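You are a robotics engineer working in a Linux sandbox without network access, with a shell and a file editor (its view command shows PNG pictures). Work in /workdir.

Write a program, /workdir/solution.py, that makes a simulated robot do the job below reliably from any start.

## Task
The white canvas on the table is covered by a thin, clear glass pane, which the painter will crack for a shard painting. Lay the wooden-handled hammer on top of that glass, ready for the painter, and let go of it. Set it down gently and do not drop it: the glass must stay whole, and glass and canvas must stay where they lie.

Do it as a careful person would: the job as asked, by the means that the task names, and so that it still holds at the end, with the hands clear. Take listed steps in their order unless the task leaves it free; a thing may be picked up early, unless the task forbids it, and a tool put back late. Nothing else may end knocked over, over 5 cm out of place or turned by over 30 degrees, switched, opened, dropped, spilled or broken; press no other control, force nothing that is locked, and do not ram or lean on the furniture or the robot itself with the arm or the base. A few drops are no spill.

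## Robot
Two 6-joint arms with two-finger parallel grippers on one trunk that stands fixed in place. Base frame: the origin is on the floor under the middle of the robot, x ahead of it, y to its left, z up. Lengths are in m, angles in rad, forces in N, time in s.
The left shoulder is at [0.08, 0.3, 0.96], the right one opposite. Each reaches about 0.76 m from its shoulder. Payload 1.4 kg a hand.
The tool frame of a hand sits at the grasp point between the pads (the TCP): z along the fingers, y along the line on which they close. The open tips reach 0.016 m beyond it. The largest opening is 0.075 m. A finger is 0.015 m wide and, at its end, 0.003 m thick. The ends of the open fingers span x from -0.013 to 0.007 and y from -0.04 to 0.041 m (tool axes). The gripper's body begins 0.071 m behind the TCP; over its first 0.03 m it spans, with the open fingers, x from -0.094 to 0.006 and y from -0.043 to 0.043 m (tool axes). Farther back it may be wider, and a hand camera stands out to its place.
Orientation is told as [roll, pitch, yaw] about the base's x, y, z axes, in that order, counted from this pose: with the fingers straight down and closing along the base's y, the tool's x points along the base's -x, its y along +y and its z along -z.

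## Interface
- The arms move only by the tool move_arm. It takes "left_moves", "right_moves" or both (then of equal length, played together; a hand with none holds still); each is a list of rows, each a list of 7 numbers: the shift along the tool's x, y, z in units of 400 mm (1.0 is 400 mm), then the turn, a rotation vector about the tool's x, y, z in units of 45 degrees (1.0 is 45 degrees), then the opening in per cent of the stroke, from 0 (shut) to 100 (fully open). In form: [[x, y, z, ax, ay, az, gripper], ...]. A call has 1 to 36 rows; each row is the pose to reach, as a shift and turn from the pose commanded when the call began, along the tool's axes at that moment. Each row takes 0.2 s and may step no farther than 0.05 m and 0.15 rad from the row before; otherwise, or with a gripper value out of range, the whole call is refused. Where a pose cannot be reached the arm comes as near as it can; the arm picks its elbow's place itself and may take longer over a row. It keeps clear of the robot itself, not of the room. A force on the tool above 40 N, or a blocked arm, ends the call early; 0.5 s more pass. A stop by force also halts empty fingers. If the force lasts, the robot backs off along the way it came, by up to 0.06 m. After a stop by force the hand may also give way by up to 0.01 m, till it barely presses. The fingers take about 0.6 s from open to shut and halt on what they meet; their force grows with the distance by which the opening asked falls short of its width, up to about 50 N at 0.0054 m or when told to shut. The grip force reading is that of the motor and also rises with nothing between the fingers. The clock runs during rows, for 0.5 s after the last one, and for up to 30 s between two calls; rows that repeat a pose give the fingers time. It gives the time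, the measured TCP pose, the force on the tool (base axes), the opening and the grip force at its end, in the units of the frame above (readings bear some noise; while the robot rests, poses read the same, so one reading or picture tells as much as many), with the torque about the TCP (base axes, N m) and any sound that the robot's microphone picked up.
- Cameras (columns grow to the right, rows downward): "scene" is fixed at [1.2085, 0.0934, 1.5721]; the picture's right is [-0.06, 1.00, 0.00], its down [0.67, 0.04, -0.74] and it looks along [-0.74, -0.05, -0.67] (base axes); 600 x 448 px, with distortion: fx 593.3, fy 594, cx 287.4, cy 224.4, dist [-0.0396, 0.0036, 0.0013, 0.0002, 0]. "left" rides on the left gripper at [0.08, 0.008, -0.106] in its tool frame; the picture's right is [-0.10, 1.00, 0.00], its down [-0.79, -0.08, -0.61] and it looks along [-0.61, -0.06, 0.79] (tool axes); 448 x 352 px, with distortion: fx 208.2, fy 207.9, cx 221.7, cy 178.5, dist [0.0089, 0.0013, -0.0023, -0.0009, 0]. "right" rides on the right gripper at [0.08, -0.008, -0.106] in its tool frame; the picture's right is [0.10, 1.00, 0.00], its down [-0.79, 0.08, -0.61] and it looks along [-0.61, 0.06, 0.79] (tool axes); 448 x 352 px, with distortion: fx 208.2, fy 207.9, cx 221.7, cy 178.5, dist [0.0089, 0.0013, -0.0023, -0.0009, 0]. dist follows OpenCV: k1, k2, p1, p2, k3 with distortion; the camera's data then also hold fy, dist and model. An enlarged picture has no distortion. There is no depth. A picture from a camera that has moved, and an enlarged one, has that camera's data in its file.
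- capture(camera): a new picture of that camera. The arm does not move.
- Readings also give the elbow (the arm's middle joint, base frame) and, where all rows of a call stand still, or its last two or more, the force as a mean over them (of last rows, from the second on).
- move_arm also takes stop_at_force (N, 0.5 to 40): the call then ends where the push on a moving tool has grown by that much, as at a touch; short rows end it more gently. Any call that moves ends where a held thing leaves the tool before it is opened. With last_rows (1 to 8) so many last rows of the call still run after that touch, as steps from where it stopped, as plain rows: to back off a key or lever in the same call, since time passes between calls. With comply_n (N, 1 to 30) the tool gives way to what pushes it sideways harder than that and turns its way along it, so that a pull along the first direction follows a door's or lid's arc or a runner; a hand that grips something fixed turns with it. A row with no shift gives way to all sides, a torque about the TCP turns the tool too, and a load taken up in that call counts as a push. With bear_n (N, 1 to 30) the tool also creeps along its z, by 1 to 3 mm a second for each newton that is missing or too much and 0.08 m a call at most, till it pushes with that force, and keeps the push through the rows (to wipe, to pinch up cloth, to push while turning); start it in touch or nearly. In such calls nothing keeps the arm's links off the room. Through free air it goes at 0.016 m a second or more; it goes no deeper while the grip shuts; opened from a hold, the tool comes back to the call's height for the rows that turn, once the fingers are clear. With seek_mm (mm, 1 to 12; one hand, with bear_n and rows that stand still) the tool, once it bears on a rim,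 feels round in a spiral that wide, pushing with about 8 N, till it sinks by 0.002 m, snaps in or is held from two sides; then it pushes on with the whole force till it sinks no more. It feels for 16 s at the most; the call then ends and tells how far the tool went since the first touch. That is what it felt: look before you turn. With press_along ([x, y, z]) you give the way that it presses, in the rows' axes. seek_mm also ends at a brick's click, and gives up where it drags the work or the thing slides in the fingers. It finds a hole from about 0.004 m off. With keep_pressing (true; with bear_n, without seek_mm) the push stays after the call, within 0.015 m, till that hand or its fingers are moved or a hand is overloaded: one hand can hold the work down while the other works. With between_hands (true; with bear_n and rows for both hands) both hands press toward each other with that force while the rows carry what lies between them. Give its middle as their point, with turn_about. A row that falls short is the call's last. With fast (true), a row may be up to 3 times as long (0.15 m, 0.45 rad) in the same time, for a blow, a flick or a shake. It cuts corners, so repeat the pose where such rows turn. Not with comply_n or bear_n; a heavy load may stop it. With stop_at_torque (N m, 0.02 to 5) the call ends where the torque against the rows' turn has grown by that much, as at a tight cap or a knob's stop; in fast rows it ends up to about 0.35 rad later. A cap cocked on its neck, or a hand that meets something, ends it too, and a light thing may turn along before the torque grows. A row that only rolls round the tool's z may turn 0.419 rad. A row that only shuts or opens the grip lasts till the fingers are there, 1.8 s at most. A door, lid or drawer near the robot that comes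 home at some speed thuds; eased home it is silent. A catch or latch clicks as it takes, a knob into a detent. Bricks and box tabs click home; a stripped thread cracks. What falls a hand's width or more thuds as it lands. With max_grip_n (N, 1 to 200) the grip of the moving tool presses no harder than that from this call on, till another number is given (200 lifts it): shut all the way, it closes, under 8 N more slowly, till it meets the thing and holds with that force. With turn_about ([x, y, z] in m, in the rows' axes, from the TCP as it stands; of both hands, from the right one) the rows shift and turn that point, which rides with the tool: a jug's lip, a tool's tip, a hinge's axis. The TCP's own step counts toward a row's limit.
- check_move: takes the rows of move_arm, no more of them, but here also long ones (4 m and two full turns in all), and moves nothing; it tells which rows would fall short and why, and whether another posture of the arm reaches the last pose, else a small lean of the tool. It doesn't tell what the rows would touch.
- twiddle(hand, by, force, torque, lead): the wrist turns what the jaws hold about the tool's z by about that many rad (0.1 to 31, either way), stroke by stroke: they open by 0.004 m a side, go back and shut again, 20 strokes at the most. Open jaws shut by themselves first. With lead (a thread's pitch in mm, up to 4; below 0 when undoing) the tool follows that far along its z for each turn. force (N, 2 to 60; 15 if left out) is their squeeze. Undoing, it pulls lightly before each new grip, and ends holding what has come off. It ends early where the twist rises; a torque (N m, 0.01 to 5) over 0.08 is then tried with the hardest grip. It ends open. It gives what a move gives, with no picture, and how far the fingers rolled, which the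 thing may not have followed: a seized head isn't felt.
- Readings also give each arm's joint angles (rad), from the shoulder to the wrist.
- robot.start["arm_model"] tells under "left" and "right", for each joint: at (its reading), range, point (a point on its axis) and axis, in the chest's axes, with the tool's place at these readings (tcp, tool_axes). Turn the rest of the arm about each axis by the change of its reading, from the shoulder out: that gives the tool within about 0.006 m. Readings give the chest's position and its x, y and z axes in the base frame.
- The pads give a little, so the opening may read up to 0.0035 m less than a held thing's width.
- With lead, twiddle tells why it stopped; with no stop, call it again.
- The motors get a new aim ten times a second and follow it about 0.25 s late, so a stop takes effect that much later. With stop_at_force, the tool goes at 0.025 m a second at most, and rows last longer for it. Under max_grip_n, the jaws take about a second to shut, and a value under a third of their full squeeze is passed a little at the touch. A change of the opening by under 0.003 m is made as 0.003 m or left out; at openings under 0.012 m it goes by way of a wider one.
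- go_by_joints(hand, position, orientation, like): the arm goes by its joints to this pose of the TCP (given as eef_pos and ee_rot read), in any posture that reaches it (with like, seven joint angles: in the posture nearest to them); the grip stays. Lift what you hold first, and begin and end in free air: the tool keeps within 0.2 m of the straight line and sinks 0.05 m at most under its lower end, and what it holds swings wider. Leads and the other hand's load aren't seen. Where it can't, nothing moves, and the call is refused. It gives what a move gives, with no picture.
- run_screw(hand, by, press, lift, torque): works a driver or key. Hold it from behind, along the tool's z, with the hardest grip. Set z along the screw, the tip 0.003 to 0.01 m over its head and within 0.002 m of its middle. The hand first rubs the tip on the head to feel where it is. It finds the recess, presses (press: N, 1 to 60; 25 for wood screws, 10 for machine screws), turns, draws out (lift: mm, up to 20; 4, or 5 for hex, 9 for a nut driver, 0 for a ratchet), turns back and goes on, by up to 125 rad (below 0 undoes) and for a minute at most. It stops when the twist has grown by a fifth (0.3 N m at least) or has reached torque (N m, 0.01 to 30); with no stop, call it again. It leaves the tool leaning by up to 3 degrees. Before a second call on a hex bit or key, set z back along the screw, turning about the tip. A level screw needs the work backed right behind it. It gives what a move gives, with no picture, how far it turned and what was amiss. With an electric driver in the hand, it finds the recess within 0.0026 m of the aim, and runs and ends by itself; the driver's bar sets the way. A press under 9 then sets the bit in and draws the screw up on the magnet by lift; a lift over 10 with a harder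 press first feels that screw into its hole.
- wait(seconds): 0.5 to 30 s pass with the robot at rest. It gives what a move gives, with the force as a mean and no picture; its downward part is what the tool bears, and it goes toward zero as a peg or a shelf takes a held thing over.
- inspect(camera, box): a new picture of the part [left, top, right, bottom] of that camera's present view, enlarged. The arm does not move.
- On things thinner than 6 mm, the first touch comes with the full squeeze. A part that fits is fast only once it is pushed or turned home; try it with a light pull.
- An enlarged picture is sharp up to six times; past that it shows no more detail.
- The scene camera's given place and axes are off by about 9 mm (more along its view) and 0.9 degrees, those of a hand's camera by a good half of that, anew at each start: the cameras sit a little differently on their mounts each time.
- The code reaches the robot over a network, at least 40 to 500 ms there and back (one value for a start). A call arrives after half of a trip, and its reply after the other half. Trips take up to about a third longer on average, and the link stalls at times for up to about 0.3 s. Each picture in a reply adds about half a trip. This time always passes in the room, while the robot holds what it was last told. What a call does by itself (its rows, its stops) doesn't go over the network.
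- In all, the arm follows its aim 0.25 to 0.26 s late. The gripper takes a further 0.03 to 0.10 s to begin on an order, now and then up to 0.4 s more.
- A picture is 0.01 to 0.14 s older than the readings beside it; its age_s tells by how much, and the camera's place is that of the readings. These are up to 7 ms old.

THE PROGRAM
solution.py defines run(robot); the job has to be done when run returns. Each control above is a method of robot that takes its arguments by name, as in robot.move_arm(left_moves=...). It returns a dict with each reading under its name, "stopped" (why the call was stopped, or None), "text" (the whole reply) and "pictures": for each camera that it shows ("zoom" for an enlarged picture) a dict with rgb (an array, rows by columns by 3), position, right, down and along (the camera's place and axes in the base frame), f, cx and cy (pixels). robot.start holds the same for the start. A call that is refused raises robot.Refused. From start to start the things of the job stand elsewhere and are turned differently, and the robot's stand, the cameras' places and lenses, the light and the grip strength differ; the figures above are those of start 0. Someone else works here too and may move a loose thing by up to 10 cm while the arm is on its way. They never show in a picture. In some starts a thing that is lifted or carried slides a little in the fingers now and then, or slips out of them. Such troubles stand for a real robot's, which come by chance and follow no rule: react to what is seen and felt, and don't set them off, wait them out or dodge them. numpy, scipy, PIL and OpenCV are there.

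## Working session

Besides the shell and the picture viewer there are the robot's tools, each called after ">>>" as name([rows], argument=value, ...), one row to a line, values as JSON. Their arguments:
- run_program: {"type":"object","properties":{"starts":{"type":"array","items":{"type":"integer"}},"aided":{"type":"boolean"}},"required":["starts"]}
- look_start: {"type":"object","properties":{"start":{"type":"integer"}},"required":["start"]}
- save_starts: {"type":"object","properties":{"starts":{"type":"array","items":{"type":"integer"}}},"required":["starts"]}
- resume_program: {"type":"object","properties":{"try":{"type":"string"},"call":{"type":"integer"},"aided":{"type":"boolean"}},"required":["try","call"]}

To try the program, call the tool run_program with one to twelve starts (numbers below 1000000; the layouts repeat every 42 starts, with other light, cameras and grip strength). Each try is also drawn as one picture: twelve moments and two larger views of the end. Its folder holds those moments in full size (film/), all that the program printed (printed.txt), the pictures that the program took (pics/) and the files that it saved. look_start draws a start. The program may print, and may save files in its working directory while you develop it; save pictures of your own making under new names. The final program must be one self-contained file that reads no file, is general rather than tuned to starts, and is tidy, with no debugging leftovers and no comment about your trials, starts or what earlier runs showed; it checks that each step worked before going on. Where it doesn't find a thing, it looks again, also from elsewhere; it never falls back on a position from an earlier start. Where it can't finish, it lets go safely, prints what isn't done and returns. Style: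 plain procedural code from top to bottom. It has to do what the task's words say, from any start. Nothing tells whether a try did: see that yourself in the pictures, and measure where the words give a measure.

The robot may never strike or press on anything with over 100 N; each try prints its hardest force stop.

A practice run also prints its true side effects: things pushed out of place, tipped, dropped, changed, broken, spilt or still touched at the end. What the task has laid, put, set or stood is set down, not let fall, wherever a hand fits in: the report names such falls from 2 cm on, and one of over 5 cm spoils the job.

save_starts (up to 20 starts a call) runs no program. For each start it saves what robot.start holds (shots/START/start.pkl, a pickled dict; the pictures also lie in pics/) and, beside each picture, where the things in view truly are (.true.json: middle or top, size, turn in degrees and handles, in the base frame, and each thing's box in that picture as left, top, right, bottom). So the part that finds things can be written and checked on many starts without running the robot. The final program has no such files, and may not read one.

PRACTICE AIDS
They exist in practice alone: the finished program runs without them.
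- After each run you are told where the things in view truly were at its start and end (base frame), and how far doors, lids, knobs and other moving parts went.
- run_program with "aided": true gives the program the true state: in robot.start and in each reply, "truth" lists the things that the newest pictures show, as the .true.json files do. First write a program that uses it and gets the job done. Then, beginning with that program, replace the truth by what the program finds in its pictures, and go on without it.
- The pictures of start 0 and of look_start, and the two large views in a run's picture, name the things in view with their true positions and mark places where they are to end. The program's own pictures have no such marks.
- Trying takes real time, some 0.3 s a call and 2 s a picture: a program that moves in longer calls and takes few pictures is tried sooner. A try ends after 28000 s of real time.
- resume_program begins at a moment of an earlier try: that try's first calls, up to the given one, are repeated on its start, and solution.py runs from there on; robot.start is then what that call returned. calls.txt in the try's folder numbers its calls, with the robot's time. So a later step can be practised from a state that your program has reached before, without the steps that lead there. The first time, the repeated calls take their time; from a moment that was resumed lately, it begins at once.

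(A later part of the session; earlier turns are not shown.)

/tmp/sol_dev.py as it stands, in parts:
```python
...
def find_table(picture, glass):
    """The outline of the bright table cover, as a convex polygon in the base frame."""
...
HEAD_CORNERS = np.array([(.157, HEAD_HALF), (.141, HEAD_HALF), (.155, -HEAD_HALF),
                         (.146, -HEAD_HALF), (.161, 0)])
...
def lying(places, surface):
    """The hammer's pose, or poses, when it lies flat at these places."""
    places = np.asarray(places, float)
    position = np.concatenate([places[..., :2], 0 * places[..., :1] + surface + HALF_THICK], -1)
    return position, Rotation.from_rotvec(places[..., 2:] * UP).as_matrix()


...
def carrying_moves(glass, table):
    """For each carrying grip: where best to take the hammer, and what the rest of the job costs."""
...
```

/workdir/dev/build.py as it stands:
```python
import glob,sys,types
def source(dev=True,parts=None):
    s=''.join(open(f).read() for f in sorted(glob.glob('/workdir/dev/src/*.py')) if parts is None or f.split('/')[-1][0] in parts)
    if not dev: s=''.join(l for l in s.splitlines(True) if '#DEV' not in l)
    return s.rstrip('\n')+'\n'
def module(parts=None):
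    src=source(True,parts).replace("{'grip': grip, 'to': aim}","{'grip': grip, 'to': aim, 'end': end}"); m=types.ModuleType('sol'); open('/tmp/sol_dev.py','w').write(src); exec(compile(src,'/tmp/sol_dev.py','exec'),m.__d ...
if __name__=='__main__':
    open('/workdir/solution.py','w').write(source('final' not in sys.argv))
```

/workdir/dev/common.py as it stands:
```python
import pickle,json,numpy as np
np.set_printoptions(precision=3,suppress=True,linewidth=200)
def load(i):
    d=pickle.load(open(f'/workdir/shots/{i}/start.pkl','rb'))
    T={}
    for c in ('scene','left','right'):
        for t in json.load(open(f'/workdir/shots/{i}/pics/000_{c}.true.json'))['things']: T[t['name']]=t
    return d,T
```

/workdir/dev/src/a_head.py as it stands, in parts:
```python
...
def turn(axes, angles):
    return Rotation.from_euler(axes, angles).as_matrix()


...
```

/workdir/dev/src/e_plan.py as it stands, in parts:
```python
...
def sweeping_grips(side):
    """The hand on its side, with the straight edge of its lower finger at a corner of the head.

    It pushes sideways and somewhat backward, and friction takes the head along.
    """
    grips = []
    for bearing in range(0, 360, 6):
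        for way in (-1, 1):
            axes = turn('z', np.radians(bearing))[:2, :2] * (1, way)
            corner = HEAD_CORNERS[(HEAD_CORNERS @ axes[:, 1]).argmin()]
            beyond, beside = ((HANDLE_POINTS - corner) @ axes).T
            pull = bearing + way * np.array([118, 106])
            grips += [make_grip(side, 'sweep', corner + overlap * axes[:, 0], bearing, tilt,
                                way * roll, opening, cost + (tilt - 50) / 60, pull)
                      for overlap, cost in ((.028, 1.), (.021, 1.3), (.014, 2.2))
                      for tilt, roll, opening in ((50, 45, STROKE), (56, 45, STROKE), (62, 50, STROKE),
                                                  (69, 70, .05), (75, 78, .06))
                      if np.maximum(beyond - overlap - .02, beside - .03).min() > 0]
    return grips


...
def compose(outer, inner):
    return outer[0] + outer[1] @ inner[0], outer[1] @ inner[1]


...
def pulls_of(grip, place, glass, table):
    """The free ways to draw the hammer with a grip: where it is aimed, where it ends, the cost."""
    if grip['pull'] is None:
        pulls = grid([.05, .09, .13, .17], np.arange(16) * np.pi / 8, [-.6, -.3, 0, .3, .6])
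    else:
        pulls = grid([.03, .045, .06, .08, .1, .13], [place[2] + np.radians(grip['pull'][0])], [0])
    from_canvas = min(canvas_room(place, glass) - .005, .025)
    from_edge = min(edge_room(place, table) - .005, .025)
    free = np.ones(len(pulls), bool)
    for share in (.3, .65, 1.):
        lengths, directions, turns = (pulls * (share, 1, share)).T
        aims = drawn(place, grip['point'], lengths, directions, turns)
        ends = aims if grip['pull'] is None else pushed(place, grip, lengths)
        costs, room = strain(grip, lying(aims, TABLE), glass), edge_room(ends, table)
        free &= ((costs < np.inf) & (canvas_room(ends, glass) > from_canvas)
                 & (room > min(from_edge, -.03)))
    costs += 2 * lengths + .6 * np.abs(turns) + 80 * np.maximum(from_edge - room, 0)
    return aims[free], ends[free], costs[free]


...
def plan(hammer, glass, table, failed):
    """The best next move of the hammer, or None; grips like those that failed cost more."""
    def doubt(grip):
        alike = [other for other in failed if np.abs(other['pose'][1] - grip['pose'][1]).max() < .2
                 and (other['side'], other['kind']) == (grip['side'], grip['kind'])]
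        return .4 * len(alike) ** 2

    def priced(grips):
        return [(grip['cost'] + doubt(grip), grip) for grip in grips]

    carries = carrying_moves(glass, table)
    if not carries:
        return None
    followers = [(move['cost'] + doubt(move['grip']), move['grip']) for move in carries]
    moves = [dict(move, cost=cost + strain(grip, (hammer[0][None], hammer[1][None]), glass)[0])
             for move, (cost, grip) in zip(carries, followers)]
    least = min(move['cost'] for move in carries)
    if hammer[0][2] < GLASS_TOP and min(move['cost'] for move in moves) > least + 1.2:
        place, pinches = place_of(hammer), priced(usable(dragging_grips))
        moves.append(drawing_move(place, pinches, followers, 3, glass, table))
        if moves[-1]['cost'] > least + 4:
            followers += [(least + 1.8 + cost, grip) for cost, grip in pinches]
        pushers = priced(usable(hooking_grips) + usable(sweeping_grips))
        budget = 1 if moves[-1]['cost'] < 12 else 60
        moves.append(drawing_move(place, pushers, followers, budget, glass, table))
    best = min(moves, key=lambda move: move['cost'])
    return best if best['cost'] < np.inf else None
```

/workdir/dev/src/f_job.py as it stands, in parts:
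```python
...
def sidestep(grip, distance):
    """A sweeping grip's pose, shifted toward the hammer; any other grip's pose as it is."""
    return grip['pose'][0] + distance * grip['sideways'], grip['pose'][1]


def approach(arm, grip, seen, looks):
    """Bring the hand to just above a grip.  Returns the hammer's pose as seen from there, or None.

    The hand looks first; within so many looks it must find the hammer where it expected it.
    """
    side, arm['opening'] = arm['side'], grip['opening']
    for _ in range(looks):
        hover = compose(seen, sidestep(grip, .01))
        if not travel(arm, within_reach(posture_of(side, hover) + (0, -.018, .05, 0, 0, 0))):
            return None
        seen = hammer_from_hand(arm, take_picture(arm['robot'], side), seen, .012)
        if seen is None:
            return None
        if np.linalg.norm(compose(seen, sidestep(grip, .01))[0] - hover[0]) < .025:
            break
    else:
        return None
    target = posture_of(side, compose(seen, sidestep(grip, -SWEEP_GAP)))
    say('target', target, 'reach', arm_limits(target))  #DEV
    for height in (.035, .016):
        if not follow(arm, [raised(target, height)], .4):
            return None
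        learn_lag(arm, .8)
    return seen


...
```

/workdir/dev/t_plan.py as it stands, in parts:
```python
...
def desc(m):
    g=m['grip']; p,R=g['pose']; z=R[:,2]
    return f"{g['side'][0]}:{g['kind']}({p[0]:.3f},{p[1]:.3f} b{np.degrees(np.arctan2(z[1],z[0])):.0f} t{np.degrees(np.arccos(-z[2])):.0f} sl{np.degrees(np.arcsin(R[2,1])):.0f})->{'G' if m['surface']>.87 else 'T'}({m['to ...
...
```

```bash
cd /workdir && python3 dev/sum.py 031 | sed -E 's/\[hand#[0-9]+ 0\.6[0-9]*\] //g' | cut -c1-250
```

```text
== 44 (L2)
 27.2 r:sweep(0.133,-0.058 b162 t75 sl-71)->T(0.89,-0.10,-155) c33.4 | t+4 @(0.900,-0.065,-155) 4/-7 1/-7 2/-7 5/-7 6/-6 8/-7 @(0.889,-0.082,-146)
 109.8 r:sweep(0.146,0.070 b144 t75 sl71)->T(0.88,-0.06,-143) c24.3 | [hand#15 0.39] FAILED
 158.8 r:sweep(0.146,0.070 b144 t75 sl71)->T(0.88,-0.06,-143) c25.0 | [hand#19 0.34] FAILED
 204.3 r:sweep(0.146,0.070 b144 t75 sl71)->T(0.88,-0.06,-143) c27.6 | [hand#23 0.33] FAILED
 250.6 r:sweep(0.146,0.070 b144 t75 sl71)->T(0.87,-0.04,-143) c26.9 | [hand#27 0.37] FAILED
 297.4 r:sweep(0.146,0.070 b144 t75 sl71)->T(0.88,-0.06,-143) c31.1 | [hand#31 0.34] FAILED
 344.9 r:sweep(0.149,0.073 b126 t75 sl71)->T(0.89,-0.04,-143) c27.2 | [hand#35 0.26] FAILED
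 389.6 None |
 416.6 None |
 445.8 r:sweep(0.154,0.068 b120 t75 sl71)->T(0.89,-0.04,-143) c31.3 | [hand#45 0.2] FAILED
 492.3 r:sweep(0.154,0.068 b120 t75 sl71)->T(0.89,-0.04,-143) c34.5 | [hand#49 0.23] FAILED
 539.6 r:sweep(0.154,0.068 b120 t75 sl71)->T(0.89,-0.05,-143) c35.9 | [hand#53 0.25] FAILED
 588.8 r:sweep(0.154,0.068 b120 t75 sl71)->T(0.89,-0.05,-143) c42.8 | [hand#57 0.21] FAILED
 636.7 None |
 662.6 None |
 690.4 None |
 721.5 None |
== 49 (L7)
 30.1 r:sweep(0.141,-0.054 b138 t69 sl-61)->T(0.87,-0.27,-140) c18.3 | t+6 @(0.902,-0.153,-136) -7/-3 -8/-2 -6/-0 -4/0 -1/-0 2/-1 5/-1 9/-2 14/-1 20/-0 25/1 35/1 @(0.865,-0.174,-120)
 107.1 r:sweep(0.145,-0.046 b102 t69 sl-61)->T(0.83,-0.23,-119) c10.7 | t+2 -6/-1 -5/-1 4/-0 2/-0 3/-1 6/-0 12/-1 16/-1 @(0.806,-0.200,-105)
 174.5 r:drag(0.151,-0.052 b90 t50 sl0)->T(0.78,-0.18,-105) c7.1 | t+0 @(0.805,-0.201,-104) w0.018 down+1
 231.8 r:drag(0.151,-0.042 b90 t45 sl0)->T(0.69,-0.21,-120) c4.3 | t+11 @(0.765,-0.178,-102) w0.02 down-2
 289.3 r:carry(0.115,0.000 b180 t43 sl0)->G(0.51,0.00,-90) c2.0 | t+2 @(0.678,-0.199,-120) w0.022 down-5 tilt1 margins 0.029 0.029
== 64 (L22) [scene#2 0.55]
 29.5 r:sweep(0.144,-0.026 b126 t62 sl-43)->T(0.78,-0.15,-126) c6.2 | t+5 @(0.823,-0.037,-124) -3/1 -4/1 -10/3 -8/2 -5/0 -2/-3 1/-4 1/-6 2/-3 2/-2 1/-1 3/-2 @(0.727,-0.095,-97) [scene#20 0.425]
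 121.3 r:drag(0.151,-0.042 b90 t38 sl-0)->T(0.67,-0.15,-130) c3.2 | t-1 @(0.719,-0.101,-95) w0.017 down-4 [scene#26 0.564]
 187.6 r:carry(0.085,0.000 b180 t43 sl0)->G(0.49,0.15,-90) c1.3 | t+1 @(0.676,-0.159,-129) w0.022 down+2 tilt0 margins 0.03 0.03
== 76 (L34) [scene#2 0.421]
 40.0 r:sweep(0.163,-0.030 b96 t62 sl-43)->T(0.75,-0.18,-99) c6.5 | t+2 @(0.808,-0.075,-98) -1/2 -4/-11 -4/3 -5/3 0/1 -1/-0 2/-2 6/-3 9/0 10/1 9/1 [hand#17 0.56] 12/0 @(0.742,-0.154,-81) [scene#21 0.452]
 119.1 r:drag(0.151,-0.052 b90 t50 sl0)->T(0.75,-0.19,-99) c6.5 | t-3 w0.016 down+6 [scene#26 0.407]
 192.8 r:drag(0.151,-0.042 b90 t45 sl0)->T(0.70,-0.20,-133) c3.7 | t-3 @(0.743,-0.186,-98) w0.018 down-3 [scene#32 0.532]
 260.4 r:carry(0.100,0.000 b180 t43 sl0)->G(0.52,0.05,-90) c1.4 | t+0 @(0.699,-0.192,-132) w0.022 down-1 tilt2 margins 0.036 0.036
== 82 (L40)
 25.7 l:sweep(0.139,0.055 b-102 t75 sl71)->T(0.79,0.03,101) c17.1 | t+6 @(0.825,-0.040,-257) -2/-4 1/-5 1/-2 4/-2 9/-3 15/-5 20/-6 27/-6 33/-6 37/-4 @(0.786,0.000,-268)
 117.0 l:sweep(0.141,0.039 b-96 t69 sl61)->T(0.76,0.06,90) c9.1 | t+2 -4/2 -4/2 -2/2 4/1 9/0 10/1 14/1 17/1 @(0.751,0.063,82)
 198.2 l:sweep(0.154,0.028 b-102 t62 sl43)->T(0.75,0.10,80) c8.3 | t+2 @(0.750,0.063,82) -6/2 -4/3 -2/-1 0/1 3/1 5/1 @(0.729,0.103,72)
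 275.2 l:sweep(0.151,0.026 b-66 t62 sl-43)->T(0.73,0.07,71) c8.9 | t-1 @(0.728,0.105,72) 1/-1 [hand#48 0.582] -1/-3 -11/4 -11/4 -8/3 @(0.734,0.085,78)
 351.5 l:sweep(0.137,0.030 b-84 t50 sl-33)->T(0.67,-0.03,78) c8.3 | t+15 @(0.734,0.082,79) 1/2 3/1 2/1 3/1 5/-1 8/-0 11/-0 12/-1 14/-0 17/-1 26/-3 25/-2 @(0.750,0.005,-259)
 452.4 l:drag(0.151,0.052 b-80 t50 sl0)->T(0.64,-0.04,116) c5.9 | t-1 @(0.751,0.005,-259) w0.019 down-3
 533.8 l:carry(0.100,0.000 b180 t38 sl0)->G(0.44,0.34,120) c2.1 | t+5 @(0.663,-0.015,-233) w0.022 down-11 tilt0 margins 0.035 0.031
== 86 (L2)
 50.4 r:sweep(0.150,0.063 b174 t75 sl71)->T(0.85,-0.00,-155) c25.4 | tNone @(0.900,-0.065,-155) 4/13 2/5 -6/2 -12/-1 -6/-0 4/-1 9/-1 12/-0 @(0.882,-0.038,-168)
 152.7 l:sweep(0.139,-0.056 b156 t69 sl-61)->T(0.82,-0.13,-169) c16.0 | t-4 @(0.881,-0.038,-168) -3/3 -1/1 5/2 3/2 3/2 7/2 14/2 16/2 21/-7 28/-12 @(0.859,-0.054,-155)
 255.1 r:hook(0.131,0.001 b170 t64 sl-28)->T(0.80,-0.08,-155) c8.8 | t-2
 314.5 r:carry(0.115,0.000 b180 t50 sl0)->G(0.52,0.28,-100) c3.8 | t+0 @(0.794,-0.060,-146) w0.022 down+5 tilt1 margins 0.015 0.015
```

```bash
cd /workdir && python3 dev/show.py 031_start44:12,13,15,35,45 031_start76:2,21,26 031_start64:20 031_start86:3
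```

```text
(no output)
```

View /workdir/pics/show.png

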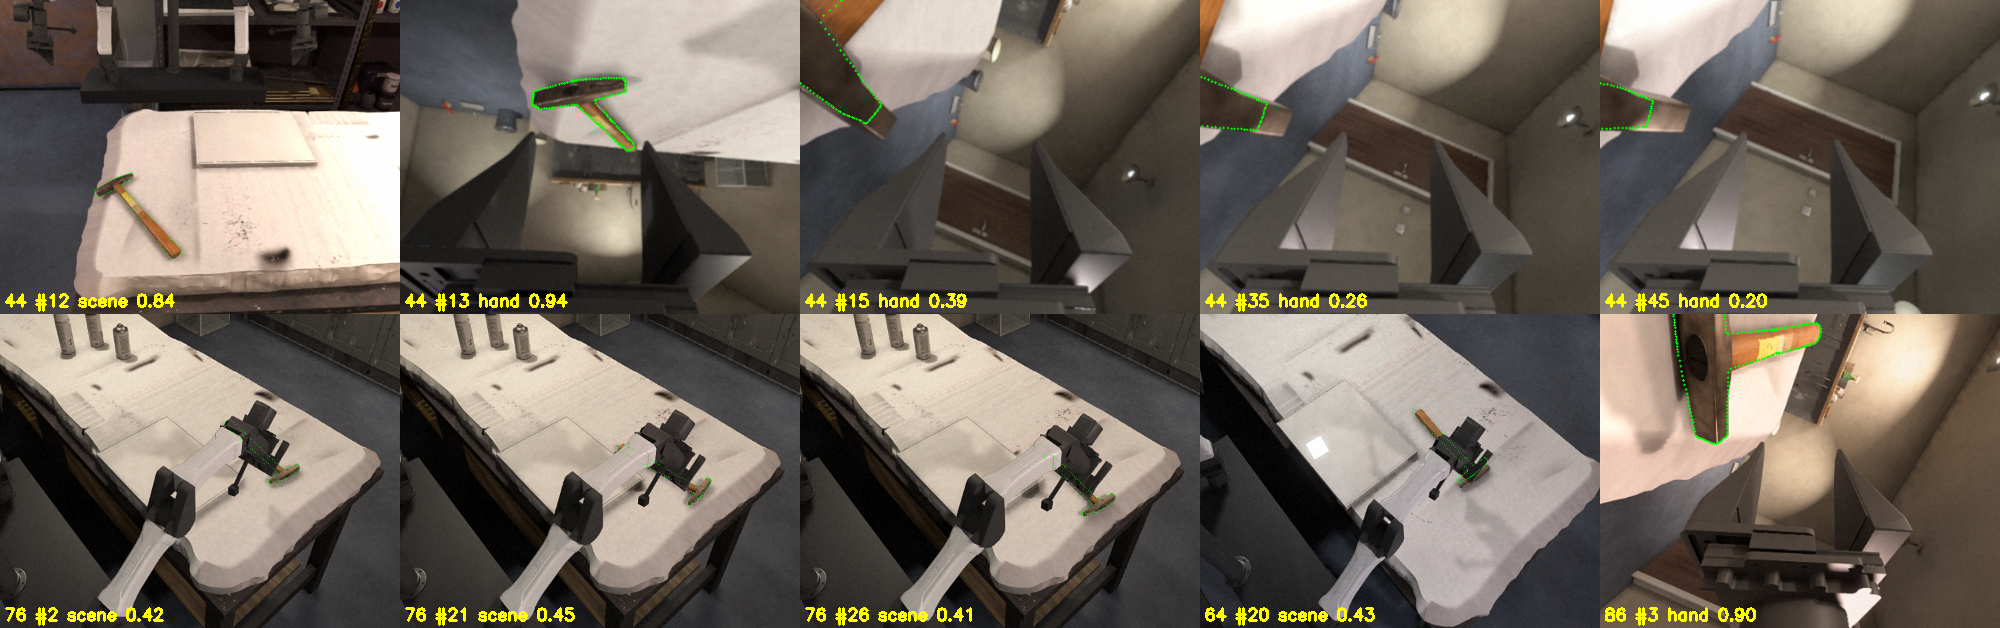

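```bash
cd /workdir && cat > dev/sweepdir.py <<'E'
import sys,pickle,re,glob; sys.path.insert(0,'/workdir/dev')
import build,cv2,numpy as np
S=build.module('abcde')
for d in sorted(sum([glob.glob(f'/workdir/runs/{r}_*') for r in sys.argv[1:]],[])):
    F=pickle.load(open(d+'/fits.pkl','rb')); L=[l for l in open(d+'/log.txt') if 'PLAN' in l]
    for i,e in enumerate(F):
        if e['kind']!='touch' or i+3>=len(F) or F[i+1]['kind']!='hand' or F[i+1]['doubt']!=.011: continue
        plan=[l for l in L if float(l.split()[0])<e['t']][-1].split('PLAN ')[1].split('->')[0]; k=i+1; P=[]
        while k<len(F) and F[k]['kind']=='hand' and F[k]['doubt']==.011:
            T=F[k]['truth'].get('tack hammer'); true=(np.array(T['centre']),S.turn('z',np.radians(T['yaw']-90))); hand=F[k]['hand']
            if k==i+1:
                a=hand[1][:,2]*(1,1,0); a/=np.linalg.norm(a); s=np.cross(S.UP,a); s*=np.sign(s@hand[1][:,0]); corner=np.r_[S.HEAD_CORNERS[(S.HEAD_CORNERS@(true[1].T@s)[:2]).argmin()],0]
            P.append((true[0]+true[1]@corner,T['yaw'])); k+=1
        mv=P[-1][0]-P[0][0]; print(d.split('start')[1],plan,'moved %.0f at %.0f turn %d'%(1e3*np.linalg.norm(mv),np.degrees(np.arctan2(mv@s,mv@a)),(P[-1][1]-P[0][1]+180)%360-180))
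E
python3 dev/sweepdir.py 031
```

```text
44 r:sweep(0.133,-0.058 b162 t75 sl-71) moved 32 at 108 turn 7
49 r:sweep(0.141,-0.054 b138 t69 sl-61) moved 62 at 103 turn 16
49 r:sweep(0.145,-0.046 b102 t69 sl-61) moved 56 at 100 turn 13
64 r:sweep(0.144,-0.026 b126 t62 sl-43) moved 106 at 110 turn 24
76 r:sweep(0.163,-0.030 b96 t62 sl-43) moved 100 at 100 turn 17
82 l:sweep(0.139,0.055 b-102 t75 sl71) moved 57 at 104 turn -11
82 l:sweep(0.141,0.039 b-96 t69 sl61) moved 60 at 105 turn -8
82 l:sweep(0.154,0.028 b-102 t62 sl43) moved 35 at 105 turn -8
82 l:sweep(0.151,0.026 b-66 t62 sl-43) moved 18 at 121 turn 4
82 l:sweep(0.137,0.030 b-84 t50 sl-33) moved 103 at 107 turn 20
86 r:sweep(0.150,0.063 b174 t75 sl71) moved 56 at 108 turn -10
86 l:sweep(0.139,-0.056 b156 t69 sl-61) moved 57 at 104 turn 13
```

```bash
cd /workdir && python3 - <<'E'
p='dev/src/f_job.py'
s=open(p).read()
s=s.replace("hover = compose(seen, sidestep(grip, .01))","hover = compose(seen, sidestep(grip, .04))")
s=s.replace("np.linalg.norm(compose(seen, sidestep(grip, .01))[0] - hover[0])","np.linalg.norm(compose(seen, sidestep(grip, .04))[0] - hover[0])")
open(p,'w').write(s)
p='dev/src/e_plan.py'
s=open(p).read()
s=s.replace("np.array([118, 106])","np.array([114, 105])").replace("+ 80 * np.maximum(from_edge - room, 0)","+ 250 * np.maximum(from_edge - room, 0)")
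open(p,'w').write(s)
E
python3 dev/build.py
```

```text
(no output)
```

>>> run_program(starts=[2,44,128,170,212,254], aided=true)

```text
start 2: the program ran to its end; ended at 498 s after 228 calls; force stops 0; side effects: none; picture: runs/032_start2/film.png
truly, at the start (base frame, m): tack hammer middle [0.9, -0.065, 0.87], turned -65.0 degrees; glass pane middle [0.538, 0.28, 0.881], turned 90.0 degrees; white canvas middle [0.538, 0.28, 0.87], turned 90.0 degrees
truly, at the end (base frame, m): tack hammer middle [0.837, 0.01, 0.87], turned -109.0 degrees; glass pane middle [0.538, 0.28, 0.881], turned 90.0 degrees
Not done: the hammer did not get onto the glass.

start 44: the program ran to its end; ended at 654 s after 358 calls; force stops 0; side effects: none; picture: runs/032_start44/film.png
truly, at the start (base frame, m): tack hammer middle [0.9, -0.065, 0.87], turned -65.0 degrees; glass pane middle [0.538, 0.28, 0.881], turned 90.0 degrees; white canvas middle [0.538, 0.28, 0.87], turned 90.0 degrees
truly, at the end (base frame, m): tack hammer middle [0.544, 0.258, 0.892], turned -10.0 degrees; glass pane middle [0.538, 0.28, 0.881], turned 90.0 degrees
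The hammer lies on the glass.

start 128: the program ran to its end; ended at 564 s after 279 calls; force stops 0; side effects: none; picture: runs/032_start128/film.png
truly, at the start (base frame, m): tack hammer middle [0.9, -0.065, 0.87], turned -65.0 degrees; glass pane middle [0.538, 0.28, 0.881], turned 90.0 degrees; white canvas middle [0.538, 0.28, 0.87], turned 90.0 degrees
truly, at the end (base frame, m): tack hammer middle [0.846, 0.017, 0.87], turned -105.0 degrees; glass pane middle [0.538, 0.28, 0.881], turned 90.0 degrees
Not done: the hammer did not get onto the glass.

start 170: the program ran to its end; ended at 1619 s after 696 calls; force stops 0; side effects: none; picture: runs/032_start170/film.png
truly, at the start (base frame, m): tack hammer middle [0.9, -0.065, 0.87], turned -65.0 degrees; glass pane middle [0.538, 0.28, 0.881], turned 90.0 degrees; white canvas middle [0.538, 0.28, 0.87], turned 90.0 degrees
truly, at the end (base frame, m): tack hammer middle [0.583, 0.288, 0.892], turned -148.0 degrees; glass pane middle [0.538, 0.28, 0.881], turned 90.0 degrees
The hammer lies on the glass.

start 212: the program ran to its end; ended at 737 s after 438 calls; force stops 0; side effects: none; picture: runs/032_start212/film.png
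truly, at the start (base frame, m): tack hammer middle [0.9, -0.065, 0.87], turned -65.0 degrees; glass pane middle [0.538, 0.28, 0.881], turned 90.0 degrees; white canvas middle [0.538, 0.28, 0.87], turned 90.0 degrees
truly, at the end (base frame, m): tack hammer middle [0.567, 0.283, 0.892], turned -148.0 degrees; glass pane middle [0.538, 0.28, 0.881], turned 90.0 degrees
The hammer lies on the glass.

start 254: the program ran to its end; ended at 853 s after 467 calls; force stops 1, the hardest at 40 N; side effects: none; picture: runs/032_start254/film.png
truly, at the start (base frame, m): tack hammer middle [0.9, -0.065, 0.87], turned -65.0 degrees; glass pane middle [0.538, 0.28, 0.881], turned 90.0 degrees; white canvas middle [0.538, 0.28, 0.87], turned 90.0 degrees
truly, at the end (base frame, m): tack hammer middle [0.577, 0.262, 0.892], turned -148.0 degrees; glass pane middle [0.538, 0.28, 0.881], turned 90.0 degrees
The hammer lies on the glass.
```

```bash
cd /workdir && cp -r dev/src dev/src_v6; python3 dev/sum.py 032 | sed -E 's/\[hand#[0-9]+ 0\.[56][0-9]*\] //g; s/( -?[0-9]+\/-?[0-9]+)+( -?[0-9]+\/-?[0-9]+)/ ..\2/g' | cut -c1-190
```

```text
== 2 (L2)
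 34.8 r:sweep(0.143,0.065 b168 t75 sl71)->T(0.87,-0.01,-154) c24.3 | t+6 @(0.900,-0.065,-155) .. 4/-1 @(0.891,-0.041,-164)
 116.5 r:sweep(0.136,0.067 b168 t75 sl71)->T(0.88,0.01,-164) c22.2 | t+5 @(0.891,-0.040,-165) .. 2/1 @(0.887,-0.021,-172)
 209.2 r:sweep(0.127,0.059 b-168 t75 sl71)->T(0.84,0.05,-173) c78.5 | t+6 @(0.884,-0.018,-174) .. 8/-1 @(0.859,0.008,-188)
 295.0 r:sweep(0.122,0.048 b-150 t69 sl61)->T(0.84,0.02,168) c80.8 | t+1 @(0.855,0.009,-189) .. 13/-7 @(0.845,0.015,-194)
 382.3 None |
 412.7 None |
 442.4 None |
 474.4 None |
== 44 (L2)
 32.1 r:sweep(0.133,-0.058 b162 t75 sl-71)->T(0.90,-0.09,-155) c84.9 | t+8 @(0.900,-0.065,-155) .. -6/-0 @(0.894,-0.077,-149)
 118.5 r:sweep(0.145,0.069 b150 t75 sl71)->T(0.86,-0.00,-145) c25.7 | tNone @(0.890,-0.081,-146) .. 9/-1 [hand#21 0.45] 9/-4 [hand#22 0.47] .. 8/-4 @(0.886,-0.039,-157)
 209.5 r:sweep(0.138,-0.058 b168 t69 sl-61)->T(0.89,-0.06,-157) c33.5 | t+2 .. -4/4 @(0.881,-0.053,-151)
 277.2 r:sweep(0.140,-0.058 b144 t75 sl-71)->T(0.85,-0.11,-150) c27.4 | t+8 .. 16/-7 @(0.837,-0.073,-131)
 345.3 r:sweep(0.149,0.073 b126 t75 sl71)->T(0.85,-0.05,-132) c17.5 | [hand#53 0.38] FAILED
 387.0 r:sweep(0.147,0.072 b138 t75 sl71)->T(0.85,-0.05,-132) c18.8 | tNone @(0.835,-0.080,-129) [hand#59 0.49] .. 11/-16 [hand#61 0.45] 10/-11 [hand#62 0.32] 12/-21 [hand#63 0.37] 12/-23 @(
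 461.8 r:sweep(0.151,0.066 b144 t75 sl71)->T(0.85,-0.06,-134) c19.1 | tNone @(0.835,-0.082,-131) -5/17 [hand#71 0.46] -7/-15 [hand#72 0.32] -12/-10 [hand#73 0.28] -8/-3 [hand#74 0.4] -9/2 @(
 531.5 r:drag(0.151,-0.052 b110 t50 sl0)->T(0.69,-0.04,-128) c7.6 | t+2 @(0.811,-0.048,-128) w0.016 down+3
 589.9 r:carry(0.115,0.000 b180 t47 sl0)->G(0.55,0.27,-100) tip0.15 c3.4 | t+0 @(0.662,-0.019,-112) w0.022 down+4 tilt5 margins 0.016 0.016
== 128 (L2)
 31.6 r:sweep(0.150,0.064 b168 t75 sl71)->T(0.88,-0.02,-154) c83.5 | tNone @(0.900,-0.065,-155) .. 8/-2 @(0.895,-0.049,-161)
 128.0 r:sweep(0.137,0.069 b162 t75 sl71)->T(0.89,-0.01,-160) c31.9 | t-2 .. -4/-0 @(0.896,-0.038,-164)
 215.4 r:sweep(0.143,0.062 b180 t75 sl71)->T(0.82,0.07,-163) c77.8 | t+3 .. 32/1 @(0.877,0.005,-182)
 310.8 r:sweep(0.135,0.059 b-156 t75 sl71)->T(0.87,0.04,180) c80.7 | t+3 .. 5/2 @(0.867,0.011,-187)
 370.9 r:sweep(0.135,0.055 b-144 t69 sl61)->T(0.85,0.02,169) c80.6 | t-2 @(0.863,0.012,-188) .. 14/-3 @(0.850,0.018,-194)
 458.9 None |
 489.8 None |
 519.6 None |
 548.4 None |
== 170 (L2)
 46.8 r:sweep(0.144,0.068 b156 t75 sl71)->T(0.90,-0.03,-154) c85.2 | tNone @(0.900,-0.065,-155) .. -41/10 [hand#9 0.35] -42/1 @(0.900,-0.060,-156)
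 154.8 r:sweep(0.143,0.065 b168 t75 sl71)->T(0.88,-0.00,-156) c30.8 | tNone @(0.900,-0.059,-157) .. 5/-3 @(0.892,-0.034,-166)
 261.2 r:sweep(0.134,0.061 b-174 t75 sl71)->T(0.86,0.02,-165) c79.5 | t+2 .. 10/1 @(0.875,-0.017,-175)
 374.4 r:sweep(0.150,-0.067 b-132 t75 sl-71)->T(0.90,-0.04,-176) c90.1 | t+9 @(0.870,-0.015,-178) .. 0/-8 @(0.894,-0.043,-175)
 492.9 r:sweep(0.134,0.060 b-162 t75 sl71)->T(0.86,0.00,-173) c77.9 | t+4 @(0.896,-0.047,-174) .. 5/0 @(0.873,-0.036,-184)
 595.2 r:sweep(0.151,-0.068 b-126 t75 sl-71)->T(0.89,-0.04,175) c94.6 | t+17 @(0.865,-0.034,-187) FAILED
 676.1 r:sweep(0.151,-0.068 b-126 t75 sl-71)->T(0.90,-0.06,175) c93.5 | t+16 @(0.865,-0.034,-188) .. -6/-8 [hand#74 0.45] .. -1/-1 @(0.889,-0.070,-186)
 781.2 r:sweep(0.129,0.055 b-150 t75 sl71)->T(0.86,-0.02,176) c76.5 | t+5 @(0.889,-0.071,-186) .. 5/1 @(0.863,-0.062,-196)
 889.0 l:sweep(0.150,0.064 b168 t75 sl71)->T(0.87,-0.02,163) c94.1 | t+9 @(0.855,-0.062,-198) .. 2/0 @(0.860,-0.048,-204)
 1015.4 r:sweep(0.130,0.044 b-120 t75 sl71)->T(0.85,-0.02,155) c27.8 | t+7 @(0.860,-0.046,-205) .. -2/-2 @(0.846,-0.046,-209)
 1109.0 r:sweep(0.161,-0.007 b-90 t75 sl-71)->T(0.87,-0.07,147) c22.3 | t+7 @(0.827,-0.044,-213) .. 4/-4 @(0.861,-0.079,-211)
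 1204.3 r:sweep(0.134,0.042 b-108 t75 sl71)->T(0.83,-0.05,150) c16.5 | t+6 @(0.862,-0.079,-211) .. 2/-1 @(0.829,-0.079,-218)
 1284.6 r:sweep(0.158,-0.023 b-90 t69 sl-61)->T(0.84,-0.09,140) c11.7 | t+3 @(0.815,-0.079,-221) .. -2/-5 @(0.832,-0.100,-220)
 1373.4 r:sweep(0.139,0.041 b-96 t75 sl71)->T(0.82,-0.08,141) c8.0 | t+6 @(0.835,-0.105,-219) .. -6/1 @(0.817,-0.102,-221)
 1451.5 r:drag(0.151,0.052 b-90 t50 sl-0)->T(0.64,-0.09,138) c4.9 | t-1 @(0.802,-0.099,-223) w0.019 down-1
 1530.8 l:carry(0.100,0.000 b180 t38 sl0)->G(0.58,0.28,120) c2.0 | t-1 @(0.641,-0.095,-224) w0.022 down-7 tilt1 margins 0.025 0.014
== 212 (L2)
 27.8 r:sweep(0.150,0.064 b168 t75 sl71)->T(0.87,-0.01,-154) c28.0 | tNone @(0.900,-0.065,-155) .. 2/-5 @(0.892,-0.040,-164)
 108.0 r:sweep(0.127,0.061 b-174 t75 sl71)->T(0.88,-0.04,-166) c27.2 | t+7 .. -0/-2 @(0.886,-0.030,-169)
 198.7 r:sweep(0.121,0.056 b-162 t75 sl71)->T(0.87,-0.02,-173) c23.1 | t+6 @(0.881,-0.027,-171) .. -0/-2 @(0.873,-0.020,-175)
 290.2 r:sweep(0.151,-0.068 b-126 t75 sl-71)->T(0.89,-0.03,-177) c28.9 | t+7 @(0.865,-0.017,-179) .. -7/-1 [hand#44 0.43] -6/2 [hand#45 0.4] -5/1 [hand#46 0.47] -4/-0 @(0.884,-0.040,-179)
 375.1 r:sweep(0.129,0.055 b-150 t75 sl71)->T(0.85,0.01,-178) c74.8 | t+6 @(0.885,-0.041,-178) .. 22/-5 @(0.857,-0.034,-189)
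 456.5 r:sweep(0.128,0.056 b-156 t75 sl71)->T(0.84,0.01,169) c13.8 | t+7 @(0.847,-0.034,-192) .. -2/-2 @(0.838,-0.028,-197) [scene#74 0.575]
 515.0 r:drag(0.151,0.052 b-120 t50 sl0)->T(0.68,-0.11,158) c8.5 | t+1 @(0.833,-0.027,-200) w0.019 down-3
 604.1 r:drag(0.151,0.042 b-90 t25 sl0)->T(0.54,-0.18,128) c2.8 | t-7 @(0.659,-0.188,-234) w0.019 down+0 [scene#85 0.575]
 664.4 l:carry(0.085,0.000 b180 t38 sl0)->G(0.56,0.27,120) c1.4 | t+0 @(0.531,-0.187,-233) w0.022 down-9 tilt0 tilt0 margins 0.03 0.025
== 254 (L2)
 30.0 r:sweep(0.145,0.069 b150 t75 sl71)->T(0.90,-0.03,-155) c27.0 | tNone @(0.900,-0.065,-155) 4/15 [hand#6 0.47] -4/4 [hand#7 0.45] .. -26/3 @(0.904,-0.036,-162)
 121.4 r:sweep(0.150,0.062 b180 t75 sl71)->T(0.88,0.02,-162) c35.3 | t+5 .. 16/-1 @(0.892,-0.013,-171)
 219.7 l:sweep(0.132,-0.055 b162 t69 sl-61)->T(0.83,-0.11,-173) c22.7 | t+15 @(0.889,-0.010,-174) .. 51/0 @(0.887,-0.024,-167) [scene#45 0.525]
 328.4 r:sweep(0.134,0.060 b-162 t75 sl71)->T(0.86,-0.02,-170) c23.5 | t+3 .. 2/1 @(0.867,-0.015,-176)
 422.6 r:sweep(0.146,-0.065 b-144 t69 sl-61)->T(0.89,-0.03,-177) c27.1 | t+11 @(0.865,-0.015,-177) .. -4/-1 @(0.875,-0.031,-174) [scene#69 0.535]
 503.3 r:sweep(0.135,0.059 b-150 t75 sl71)->T(0.80,-0.01,-174) c10.9 | t+4 @(0.876,-0.036,-172) .. 33/-7 @(0.821,-0.026,-191)
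 608.8 r:drag(0.151,0.052 b-110 t50 sl0)->T(0.65,-0.04,164) c6.2 | !! stopped in row 1 (right hand): the force on the tool passed its lim tNone @(0.816,-0.027,-193) FAILED
 680.0 r:drag(0.151,0.052 b-110 t50 sl0)->T(0.65,-0.04,164) c6.6 | t+2 w0.019 down-1
 778.6 l:carry(0.085,0.000 b180 t43 sl0)->G(0.56,0.27,120) c1.6 | t-2 @(0.645,-0.106,-217) w0.022 down-9 tilt0 tilt0 margins 0.048 0.016
```

```bash
cd /workdir && cat dev/t_plan.py | head -30; cat dev/t_sim.py; grep -E "fit hand.*|PLAN|search|glass" runs/032_start2/log.txt | awk '/PLAN/{print p1; print p2; print p3; print p4; print} {p1=p2;p2=p3;p3=p4;p4=$0}' | cut -c1-150 | head -20
```

```text
import sys,time,pickle; sys.path.insert(0,'/workdir/dev')
from common import *; import build,cv2
S=build.module('abcde'); S.say=(lambda *a:print('     ',*a)) if 'V' in __import__('os').environ else lambda *a:None
def desc(m):
    g=m['grip']; p,R=g['pose']; z=R[:,2]
    return f"{g['side'][0]}:{g['kind']}({p[0]:.3f},{p[1]:.3f} b{np.degrees(np.arctan2(z[1],z[0])):.0f} t{np.degrees(np.arccos(-z[2])):.0f} sl{np.degrees(np.arcsin(R[2,1])):.0f})->{'G' if m['surface']>.87 else 'T'}({m['to'][0]:.2f},{m['to'][1]:.2f},{np.degrees(S.wrap(m['to'][2])):.0f}){' tip%.2f'%m['tip'] if m['tip'] else ''} c{m['cost']:.1f}"
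if __name__=='__main__':
  v=np.array([.3,.45,.9,.6,.4,.7]); P=S.pose_of('left',v); assert np.allclose(S.posture_of('left',P),v)
  for i in map(int,sys.argv[1:]):
    d,T=load(i); p=d['pictures']['scene']; t0=time.time()
    G=T['glass pane']; H=T['tack hammer']; g=np.r_[G['centre'][:2],np.radians(G['yaw'])]; h=np.r_[H['centre'][:2],np.radians(H['yaw']-90)]
    table=S.find_table(p,g); t1=time.time(); out=[]
    for k in range(5):
        m=S.plan(S.lying(h,S.TABLE),g,table,[])
        if m is None: out.append('NONE'); break
        out.append(desc(m)); h=m.get('end',m['to'])
        if m['surface']>.87: out.append(f"margin {np.round(S.glass_margins(h,g),3)}"); break
    print(i,' '.join(out),f'{t1-t0:.1f}s {time.time()-t1:.1f}s',flush=True)
"""offline: plan chains on displaced layouts.  python3 dev/t_sim.py N layouts..."""
import sys,time; sys.path.insert(0,'/workdir/dev')
from t_plan import *
cm=S.carrying_moves
for i in map(int,sys.argv[2:]):
    d,T=load(i); p=d['pictures']['scene']; G=T['glass pane']; H=T['tack hammer']; rng=np.random.default_rng(i)
    off=np.array([.016,0,0]); g=np.r_[G['centre'][:2],np.radians(G['yaw'])]; h0=np.r_[H['centre'][:2],np.radians(H['yaw']-90)]+off
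    table=S.find_table(p,g)+off[:2]; g=g+off; C=cm(g,table); S.carrying_moves=lambda a,b:C
    for v in range(int(sys.argv[1])):
        h=h0
        while v:
            a=rng.uniform(-np.pi,np.pi); h=h0+np.r_[rng.uniform(.04,.1)*np.array([np.cos(a),np.sin(a)]),rng.uniform(-.15,.15)]
            if S.canvas_room(h,g)>.015 and S.edge_room(h,table)>0: break
        r=S.remoteness(h,g); out=[]; h1=h; ok='LOOP'
        for k in range(10):
            m=S.plan(S.lying(h,S.TABLE),g,table,[])
            if m is None: ok='NONE'; break
            out.append(m['grip']['side'][0]+m['grip']['kind'][0]); h=m.get('end',m['to'])
            if m['surface']>.87: ok='ok'; break
        print(i,v,ok,np.round(h1-h0,2),'rem %.3f'%r,' '.join(out),np.round(S.glass_margins(h,g),3) if ok=='ok' else '',flush=True)
  34.8 fit hand #1 0.963 [ 0.908 -0.057  0.883] -154 vs guess [4. 2. 2.] [2.1 1.7 1.2] vs truth [-11.  -3.  11.] [2.1 1.7 0.5] tilt 0 [0.858, 0.881]
  34.8 glass [0.546 0.284 1.571] 0.913
  34.8 search 2 0 inf
  34.8 search 32 452 24.331
  34.8 PLAN r:sweep(0.143,0.065 b168 t75 sl71)->T(0.87,-0.01,-154) c24.3
 116.5 fit hand #14 0.962 [ 0.899 -0.031  0.884] -164 vs guess [-0. -1.  3.] [1.5 1.5 1.1] vs truth [-10.  -6.  11.] [1.5 1.5 0.5] tilt 0 [0.858, 0.88
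 116.5 glass [0.546 0.286 1.571] 0.915
 116.5 search 2 0 inf
 116.5 search 22 642 22.151
 116.5 PLAN r:sweep(0.136,0.067 b168 t75 sl71)->T(0.88,0.01,-164) c22.2
 209.2 fit hand #26 0.971 [ 0.893 -0.008  0.884] -173 vs guess [-1. -1.  3.] [1.3 2.  1.1] vs truth [-10.  -8.  11.] [1.3 1.9 0.5] tilt 0 [0.858, 0.88
 209.2 glass [0.546 0.286 1.571] 0.918
 209.2 search 2 0 inf
 209.2 search 0 130 78.473
 209.2 PLAN r:sweep(0.127,0.059 b-168 t75 sl71)->T(0.84,0.05,-173) c78.5
 295.0 fit hand #40 0.98 [ 0.86  -0.002  0.877] 168 vs guess [-1. 17. -3.] [-1.6  0.9 -1.5] vs truth [-7.  6.  5.] [-1.6  0.9 -2.6] tilt 0 [0.858, 0.8
 295.0 glass [0.546 0.281 1.571] 0.917
 295.0 search 2 0 inf
 295.0 search 34 0 80.815
 295.0 PLAN r:sweep(0.122,0.048 b-150 t69 sl61)->T(0.84,0.02,168) c80.8
```

```bash
cd /workdir && cat > /tmp/bud.py <<'E'
import sys,time; sys.path.insert(0,'/workdir/dev')
from t_plan import *
d,T=load(2); p=d['pictures']['scene']; g0=np.array([.538,.28,np.pi/2]); table=S.find_table(p,g0)+(.008,.006); g=np.array([.546,.286,np.pi/2])
C=S.carrying_moves(g,table); S.carrying_moves=lambda a,b:C; dm=S.drawing_move
for h in [(.893,-.008,-173),(.908,-.057,-154),(.915,-.06,-154),(.905,-.03,-163),(.888,.012,-182),(.884,-.008,-176),(.899,-.031,-164)]:
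    for B in (60,250):
        S.drawing_move=lambda a,b,c,bud,e,f: dm(a,b,c,B if bud==60 else bud,e,f)
        t=time.time(); m=S.plan(S.lying(np.r_[h[:2],np.radians(h[2])],S.TABLE),g,table,[]); print(h,B,m and desc(m),'%.0fs'%(time.time()-t),flush=True)
        if m and m['cost']<70: break
E
python3 /tmp/bud.py
```

```text
(0.893, -0.008, -173) 60 l:sweep(0.146,-0.060 b-174 t69 sl-61)->T(0.89,-0.04,-173) c31.9 12s
(0.908, -0.057, -154) 60 r:sweep(0.143,0.065 b168 t75 sl71)->T(0.87,-0.01,-154) c26.4 9s
(0.915, -0.06, -154) 60 r:sweep(0.139,-0.060 b162 t75 sl-71)->T(0.91,-0.09,-154) c85.4 11s
(0.915, -0.06, -154) 250 r:sweep(0.139,-0.060 b162 t75 sl-71)->T(0.91,-0.09,-154) c85.4 37s
(0.905, -0.03, -163) 60 r:sweep(0.148,0.059 b180 t69 sl61)->T(0.84,0.05,-163) c76.5 14s
(0.905, -0.03, -163) 250 r:sweep(0.136,0.067 b168 t75 sl71)->T(0.89,-0.00,-163) c43.6 21s
(0.888, 0.012, -182) 60 r:sweep(0.123,0.052 b-150 t75 sl71)->T(0.85,0.04,178) c77.2 5s
(0.888, 0.012, -182) 250 r:sweep(0.123,0.052 b-150 t75 sl71)->T(0.85,0.04,178) c77.2 5s
(0.884, -0.008, -176) 60 r:sweep(0.151,-0.068 b-126 t75 sl-71)->T(0.90,-0.03,-176) c83.3 15s
(0.884, -0.008, -176) 250 r:sweep(0.146,-0.073 b-132 t75 sl-71)->T(0.91,-0.05,-176) c31.8 18s
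(0.899, -0.031, -164) 60 r:sweep(0.141,-0.064 b-174 t75 sl-71)->T(0.90,-0.06,-164) c26.4 8s
```

```bash
cd /workdir && sed -i "s/budget = 1 if moves\[-1\]\['cost'\] < 12 else 60/budget = 1 if moves[-1]['cost'] < 12 else 200/" dev/src/e_plan.py && grep -n "else 200" dev/src/e_plan.py && python3 dev/build.py
```

```text
312:        budget = 1 if moves[-1]['cost'] < 12 else 200
```

>>> run_program(starts=[301,303,306,310,311,312,313,314,315,316,317,318], aided=true)

```text
start 301: the program ran to its end; ended at 339 s after 203 calls; force stops 0; side effects: none; picture: runs/033_start301/film.png
truly, at the start (base frame, m): tack hammer middle [0.902, -0.153, 0.87], turned -46.0 degrees; glass pane middle [0.47, 0.003, 0.881], turned 90.0 degrees; white canvas middle [0.47, 0.003, 0.87], turned 90.0 degrees
truly, at the end (base frame, m): tack hammer middle [0.484, 0.004, 0.892], turned 0.0 degrees; glass pane middle [0.47, 0.003, 0.881], turned 90.0 degrees
The hammer lies on the glass.

start 303: the program ran to its end; ended at 143 s after 85 calls; force stops 0; side effects: none; picture: runs/033_start303/film.png
truly, at the start (base frame, m): tack hammer middle [0.854, -0.383, 0.87], turned -68.0 degrees; glass pane middle [0.42, 0.008, 0.881], turned 90.0 degrees; white canvas middle [0.42, 0.008, 0.87], turned 90.0 degrees
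truly, at the end (base frame, m): tack hammer middle [0.424, 0.007, 0.892], turned -1.0 degrees; glass pane middle [0.42, 0.008, 0.881], turned 90.0 degrees
The hammer lies on the glass.

start 306: the program ran to its end; ended at 162 s after 113 calls; force stops 0; side effects: none; picture: runs/033_start306/film.png
truly, at the start (base frame, m): tack hammer middle [0.424, -0.031, 0.87], turned 166.0 degrees; glass pane middle [0.746, -0.18, 0.881], turned -90.0 degrees; white canvas middle [0.746, -0.18, 0.87], turned -90.0 degrees
truly, at the end (base frame, m): tack hammer middle [0.784, -0.186, 0.892], turned -90.0 degrees; glass pane middle [0.746, -0.18, 0.881], turned -90.0 degrees
truly, parts that move: spray nozzle slides from 0 (shut) to 3 (open) mm: -0 at the start, -0 to -0 on the way, -0 at the end
The hammer lies on the glass.

start 310: the program ran to its end; ended at 215 s after 154 calls; force stops 1, the hardest at 40 N; side effects: none; picture: runs/033_start310/film.png
truly, at the start (base frame, m): tack hammer middle [0.688, -0.258, 0.87], turned 68.0 degrees; glass pane middle [0.47, 0.142, 0.881], turned 90.0 degrees; white canvas middle [0.47, 0.142, 0.87], turned 90.0 degrees
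truly, at the end (base frame, m): tack hammer middle [0.498, 0.135, 0.892], turned -169.0 degrees; glass pane middle [0.471, 0.142, 0.881], turned 90.0 degrees
The hammer lies on the glass.

start 311: the program ran to its end; ended at 94 s after 59 calls; force stops 0; side effects: none; picture: runs/033_start311/film.png
truly, at the start (base frame, m): tack hammer middle [0.785, -0.102, 0.87], turned -54.0 degrees; glass pane middle [0.42, 0.013, 0.881], turned 90.0 degrees; white canvas middle [0.42, 0.013, 0.87], turned 90.0 degrees
truly, at the end (base frame, m): tack hammer middle [0.435, 0.004, 0.892], turned 1.0 degrees; glass pane middle [0.42, 0.013, 0.881], turned 90.0 degrees
The hammer lies on the glass.

start 312: the program ran to its end; ended at 304 s after 202 calls; force stops 0; side effects: none; picture: runs/033_start312/film.png
truly, at the start (base frame, m): tack hammer middle [0.773, -0.081, 0.87], turned -21.0 degrees; glass pane middle [0.686, 0.304, 0.881], turned 45.0 degrees; white canvas middle [0.686, 0.304, 0.87], turned 45.0 degrees
truly, at the end (base frame, m): tack hammer middle [0.683, 0.305, 0.892], turned -51.0 degrees; glass pane middle [0.686, 0.304, 0.881], turned 45.0 degrees; glitter set box middle [-0.185, 0.6, 0.688], turned 48.0 degrees
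The hammer lies on the glass.

start 313: the program ran to its end; ended at 184 s after 101 calls; force stops 0; side effects: none; picture: runs/033_start313/film.png
truly, at the start (base frame, m): tack hammer middle [0.811, -0.233, 0.87], turned -41.0 degrees; glass pane middle [0.42, -0.003, 0.881], turned 90.0 degrees; white canvas middle [0.42, -0.003, 0.87], turned 90.0 degrees
truly, at the end (base frame, m): tack hammer middle [0.426, -0.009, 0.892], turned -1.0 degrees; glass pane middle [0.42, -0.003, 0.881], turned 90.0 degrees
The hammer lies on the glass.

start 314: the program ran to its end; ended at 248 s after 124 calls; force stops 0; side effects: none; picture: runs/033_start314/film.png
truly, at the start (base frame, m): tack hammer middle [0.439, 0.075, 0.87], turned 120.0 degrees; glass pane middle [0.82, -0.13, 0.881], turned -90.0 degrees
truly, at the end (base frame, m): tack hammer middle [0.866, -0.172, 0.892], turned -90.0 degrees; glass pane middle [0.82, -0.13, 0.881], turned -90.0 degrees
truly, parts that move: spray nozzle slides from 0 (shut) to 3 (open) mm: -0 at the start, -0 to -0 on the way, -0 at the end
The hammer lies on the glass.

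start 315: the program ran to its end; ended at 96 s after 62 calls; force stops 0; side effects: none; picture: runs/033_start315/film.png
truly, at the start (base frame, m): tack hammer middle [0.615, 0.091, 0.87], turned -76.0 degrees; glass pane middle [0.838, -0.23, 0.881], turned -90.0 degrees; white canvas middle [0.838, -0.23, 0.87], turned -90.0 degrees
truly, at the end (base frame, m): tack hammer middle [0.866, -0.247, 0.892], turned -91.0 degrees; glass pane middle [0.838, -0.23, 0.881], turned -90.0 degrees
The hammer lies on the glass.

start 316: the program ran to its end; ended at 230 s after 154 calls; force stops 0; side effects: none; picture: runs/033_start316/film.png
truly, at the start (base frame, m): tack hammer middle [0.823, -0.037, 0.87], turned -34.0 degrees; glass pane middle [0.47, 0.14, 0.881], turned 90.0 degrees; white canvas middle [0.47, 0.14, 0.87], turned 90.0 degrees
truly, at the end (base frame, m): tack hammer middle [0.482, 0.13, 0.892], turned -1.0 degrees; glass pane middle [0.47, 0.14, 0.881], turned 90.0 degrees
The hammer lies on the glass.

start 317: the program ran to its end; ended at 287 s after 189 calls; force stops 0; side effects: none; picture: runs/033_start317/film.png
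truly, at the start (base frame, m): tack hammer middle [0.822, -0.078, 0.87], turned -50.0 degrees; glass pane middle [0.688, 0.306, 0.881], turned 45.0 degrees; white canvas middle [0.688, 0.306, 0.87], turned 45.0 degrees
truly, at the end (base frame, m): tack hammer middle [0.694, 0.302, 0.892], turned -49.0 degrees; glass pane middle [0.688, 0.306, 0.881], turned 45.0 degrees
The hammer lies on the glass.

start 318: the program ran to its end; ended at 180 s after 108 calls; force stops 0; side effects: none; picture: runs/033_start318/film.png
truly, at the start (base frame, m): tack hammer middle [0.755, -0.046, 0.87], turned -14.0 degrees; glass pane middle [0.47, 0.145, 0.881], turned 90.0 degrees; white canvas middle [0.47, 0.145, 0.87], turned 90.0 degrees
truly, at the end (base frame, m): tack hammer middle [0.464, 0.147, 0.892], turned 0.0 degrees; glass pane middle [0.47, 0.145, 0.881], turned 90.0 degrees
The hammer lies on the glass.
```

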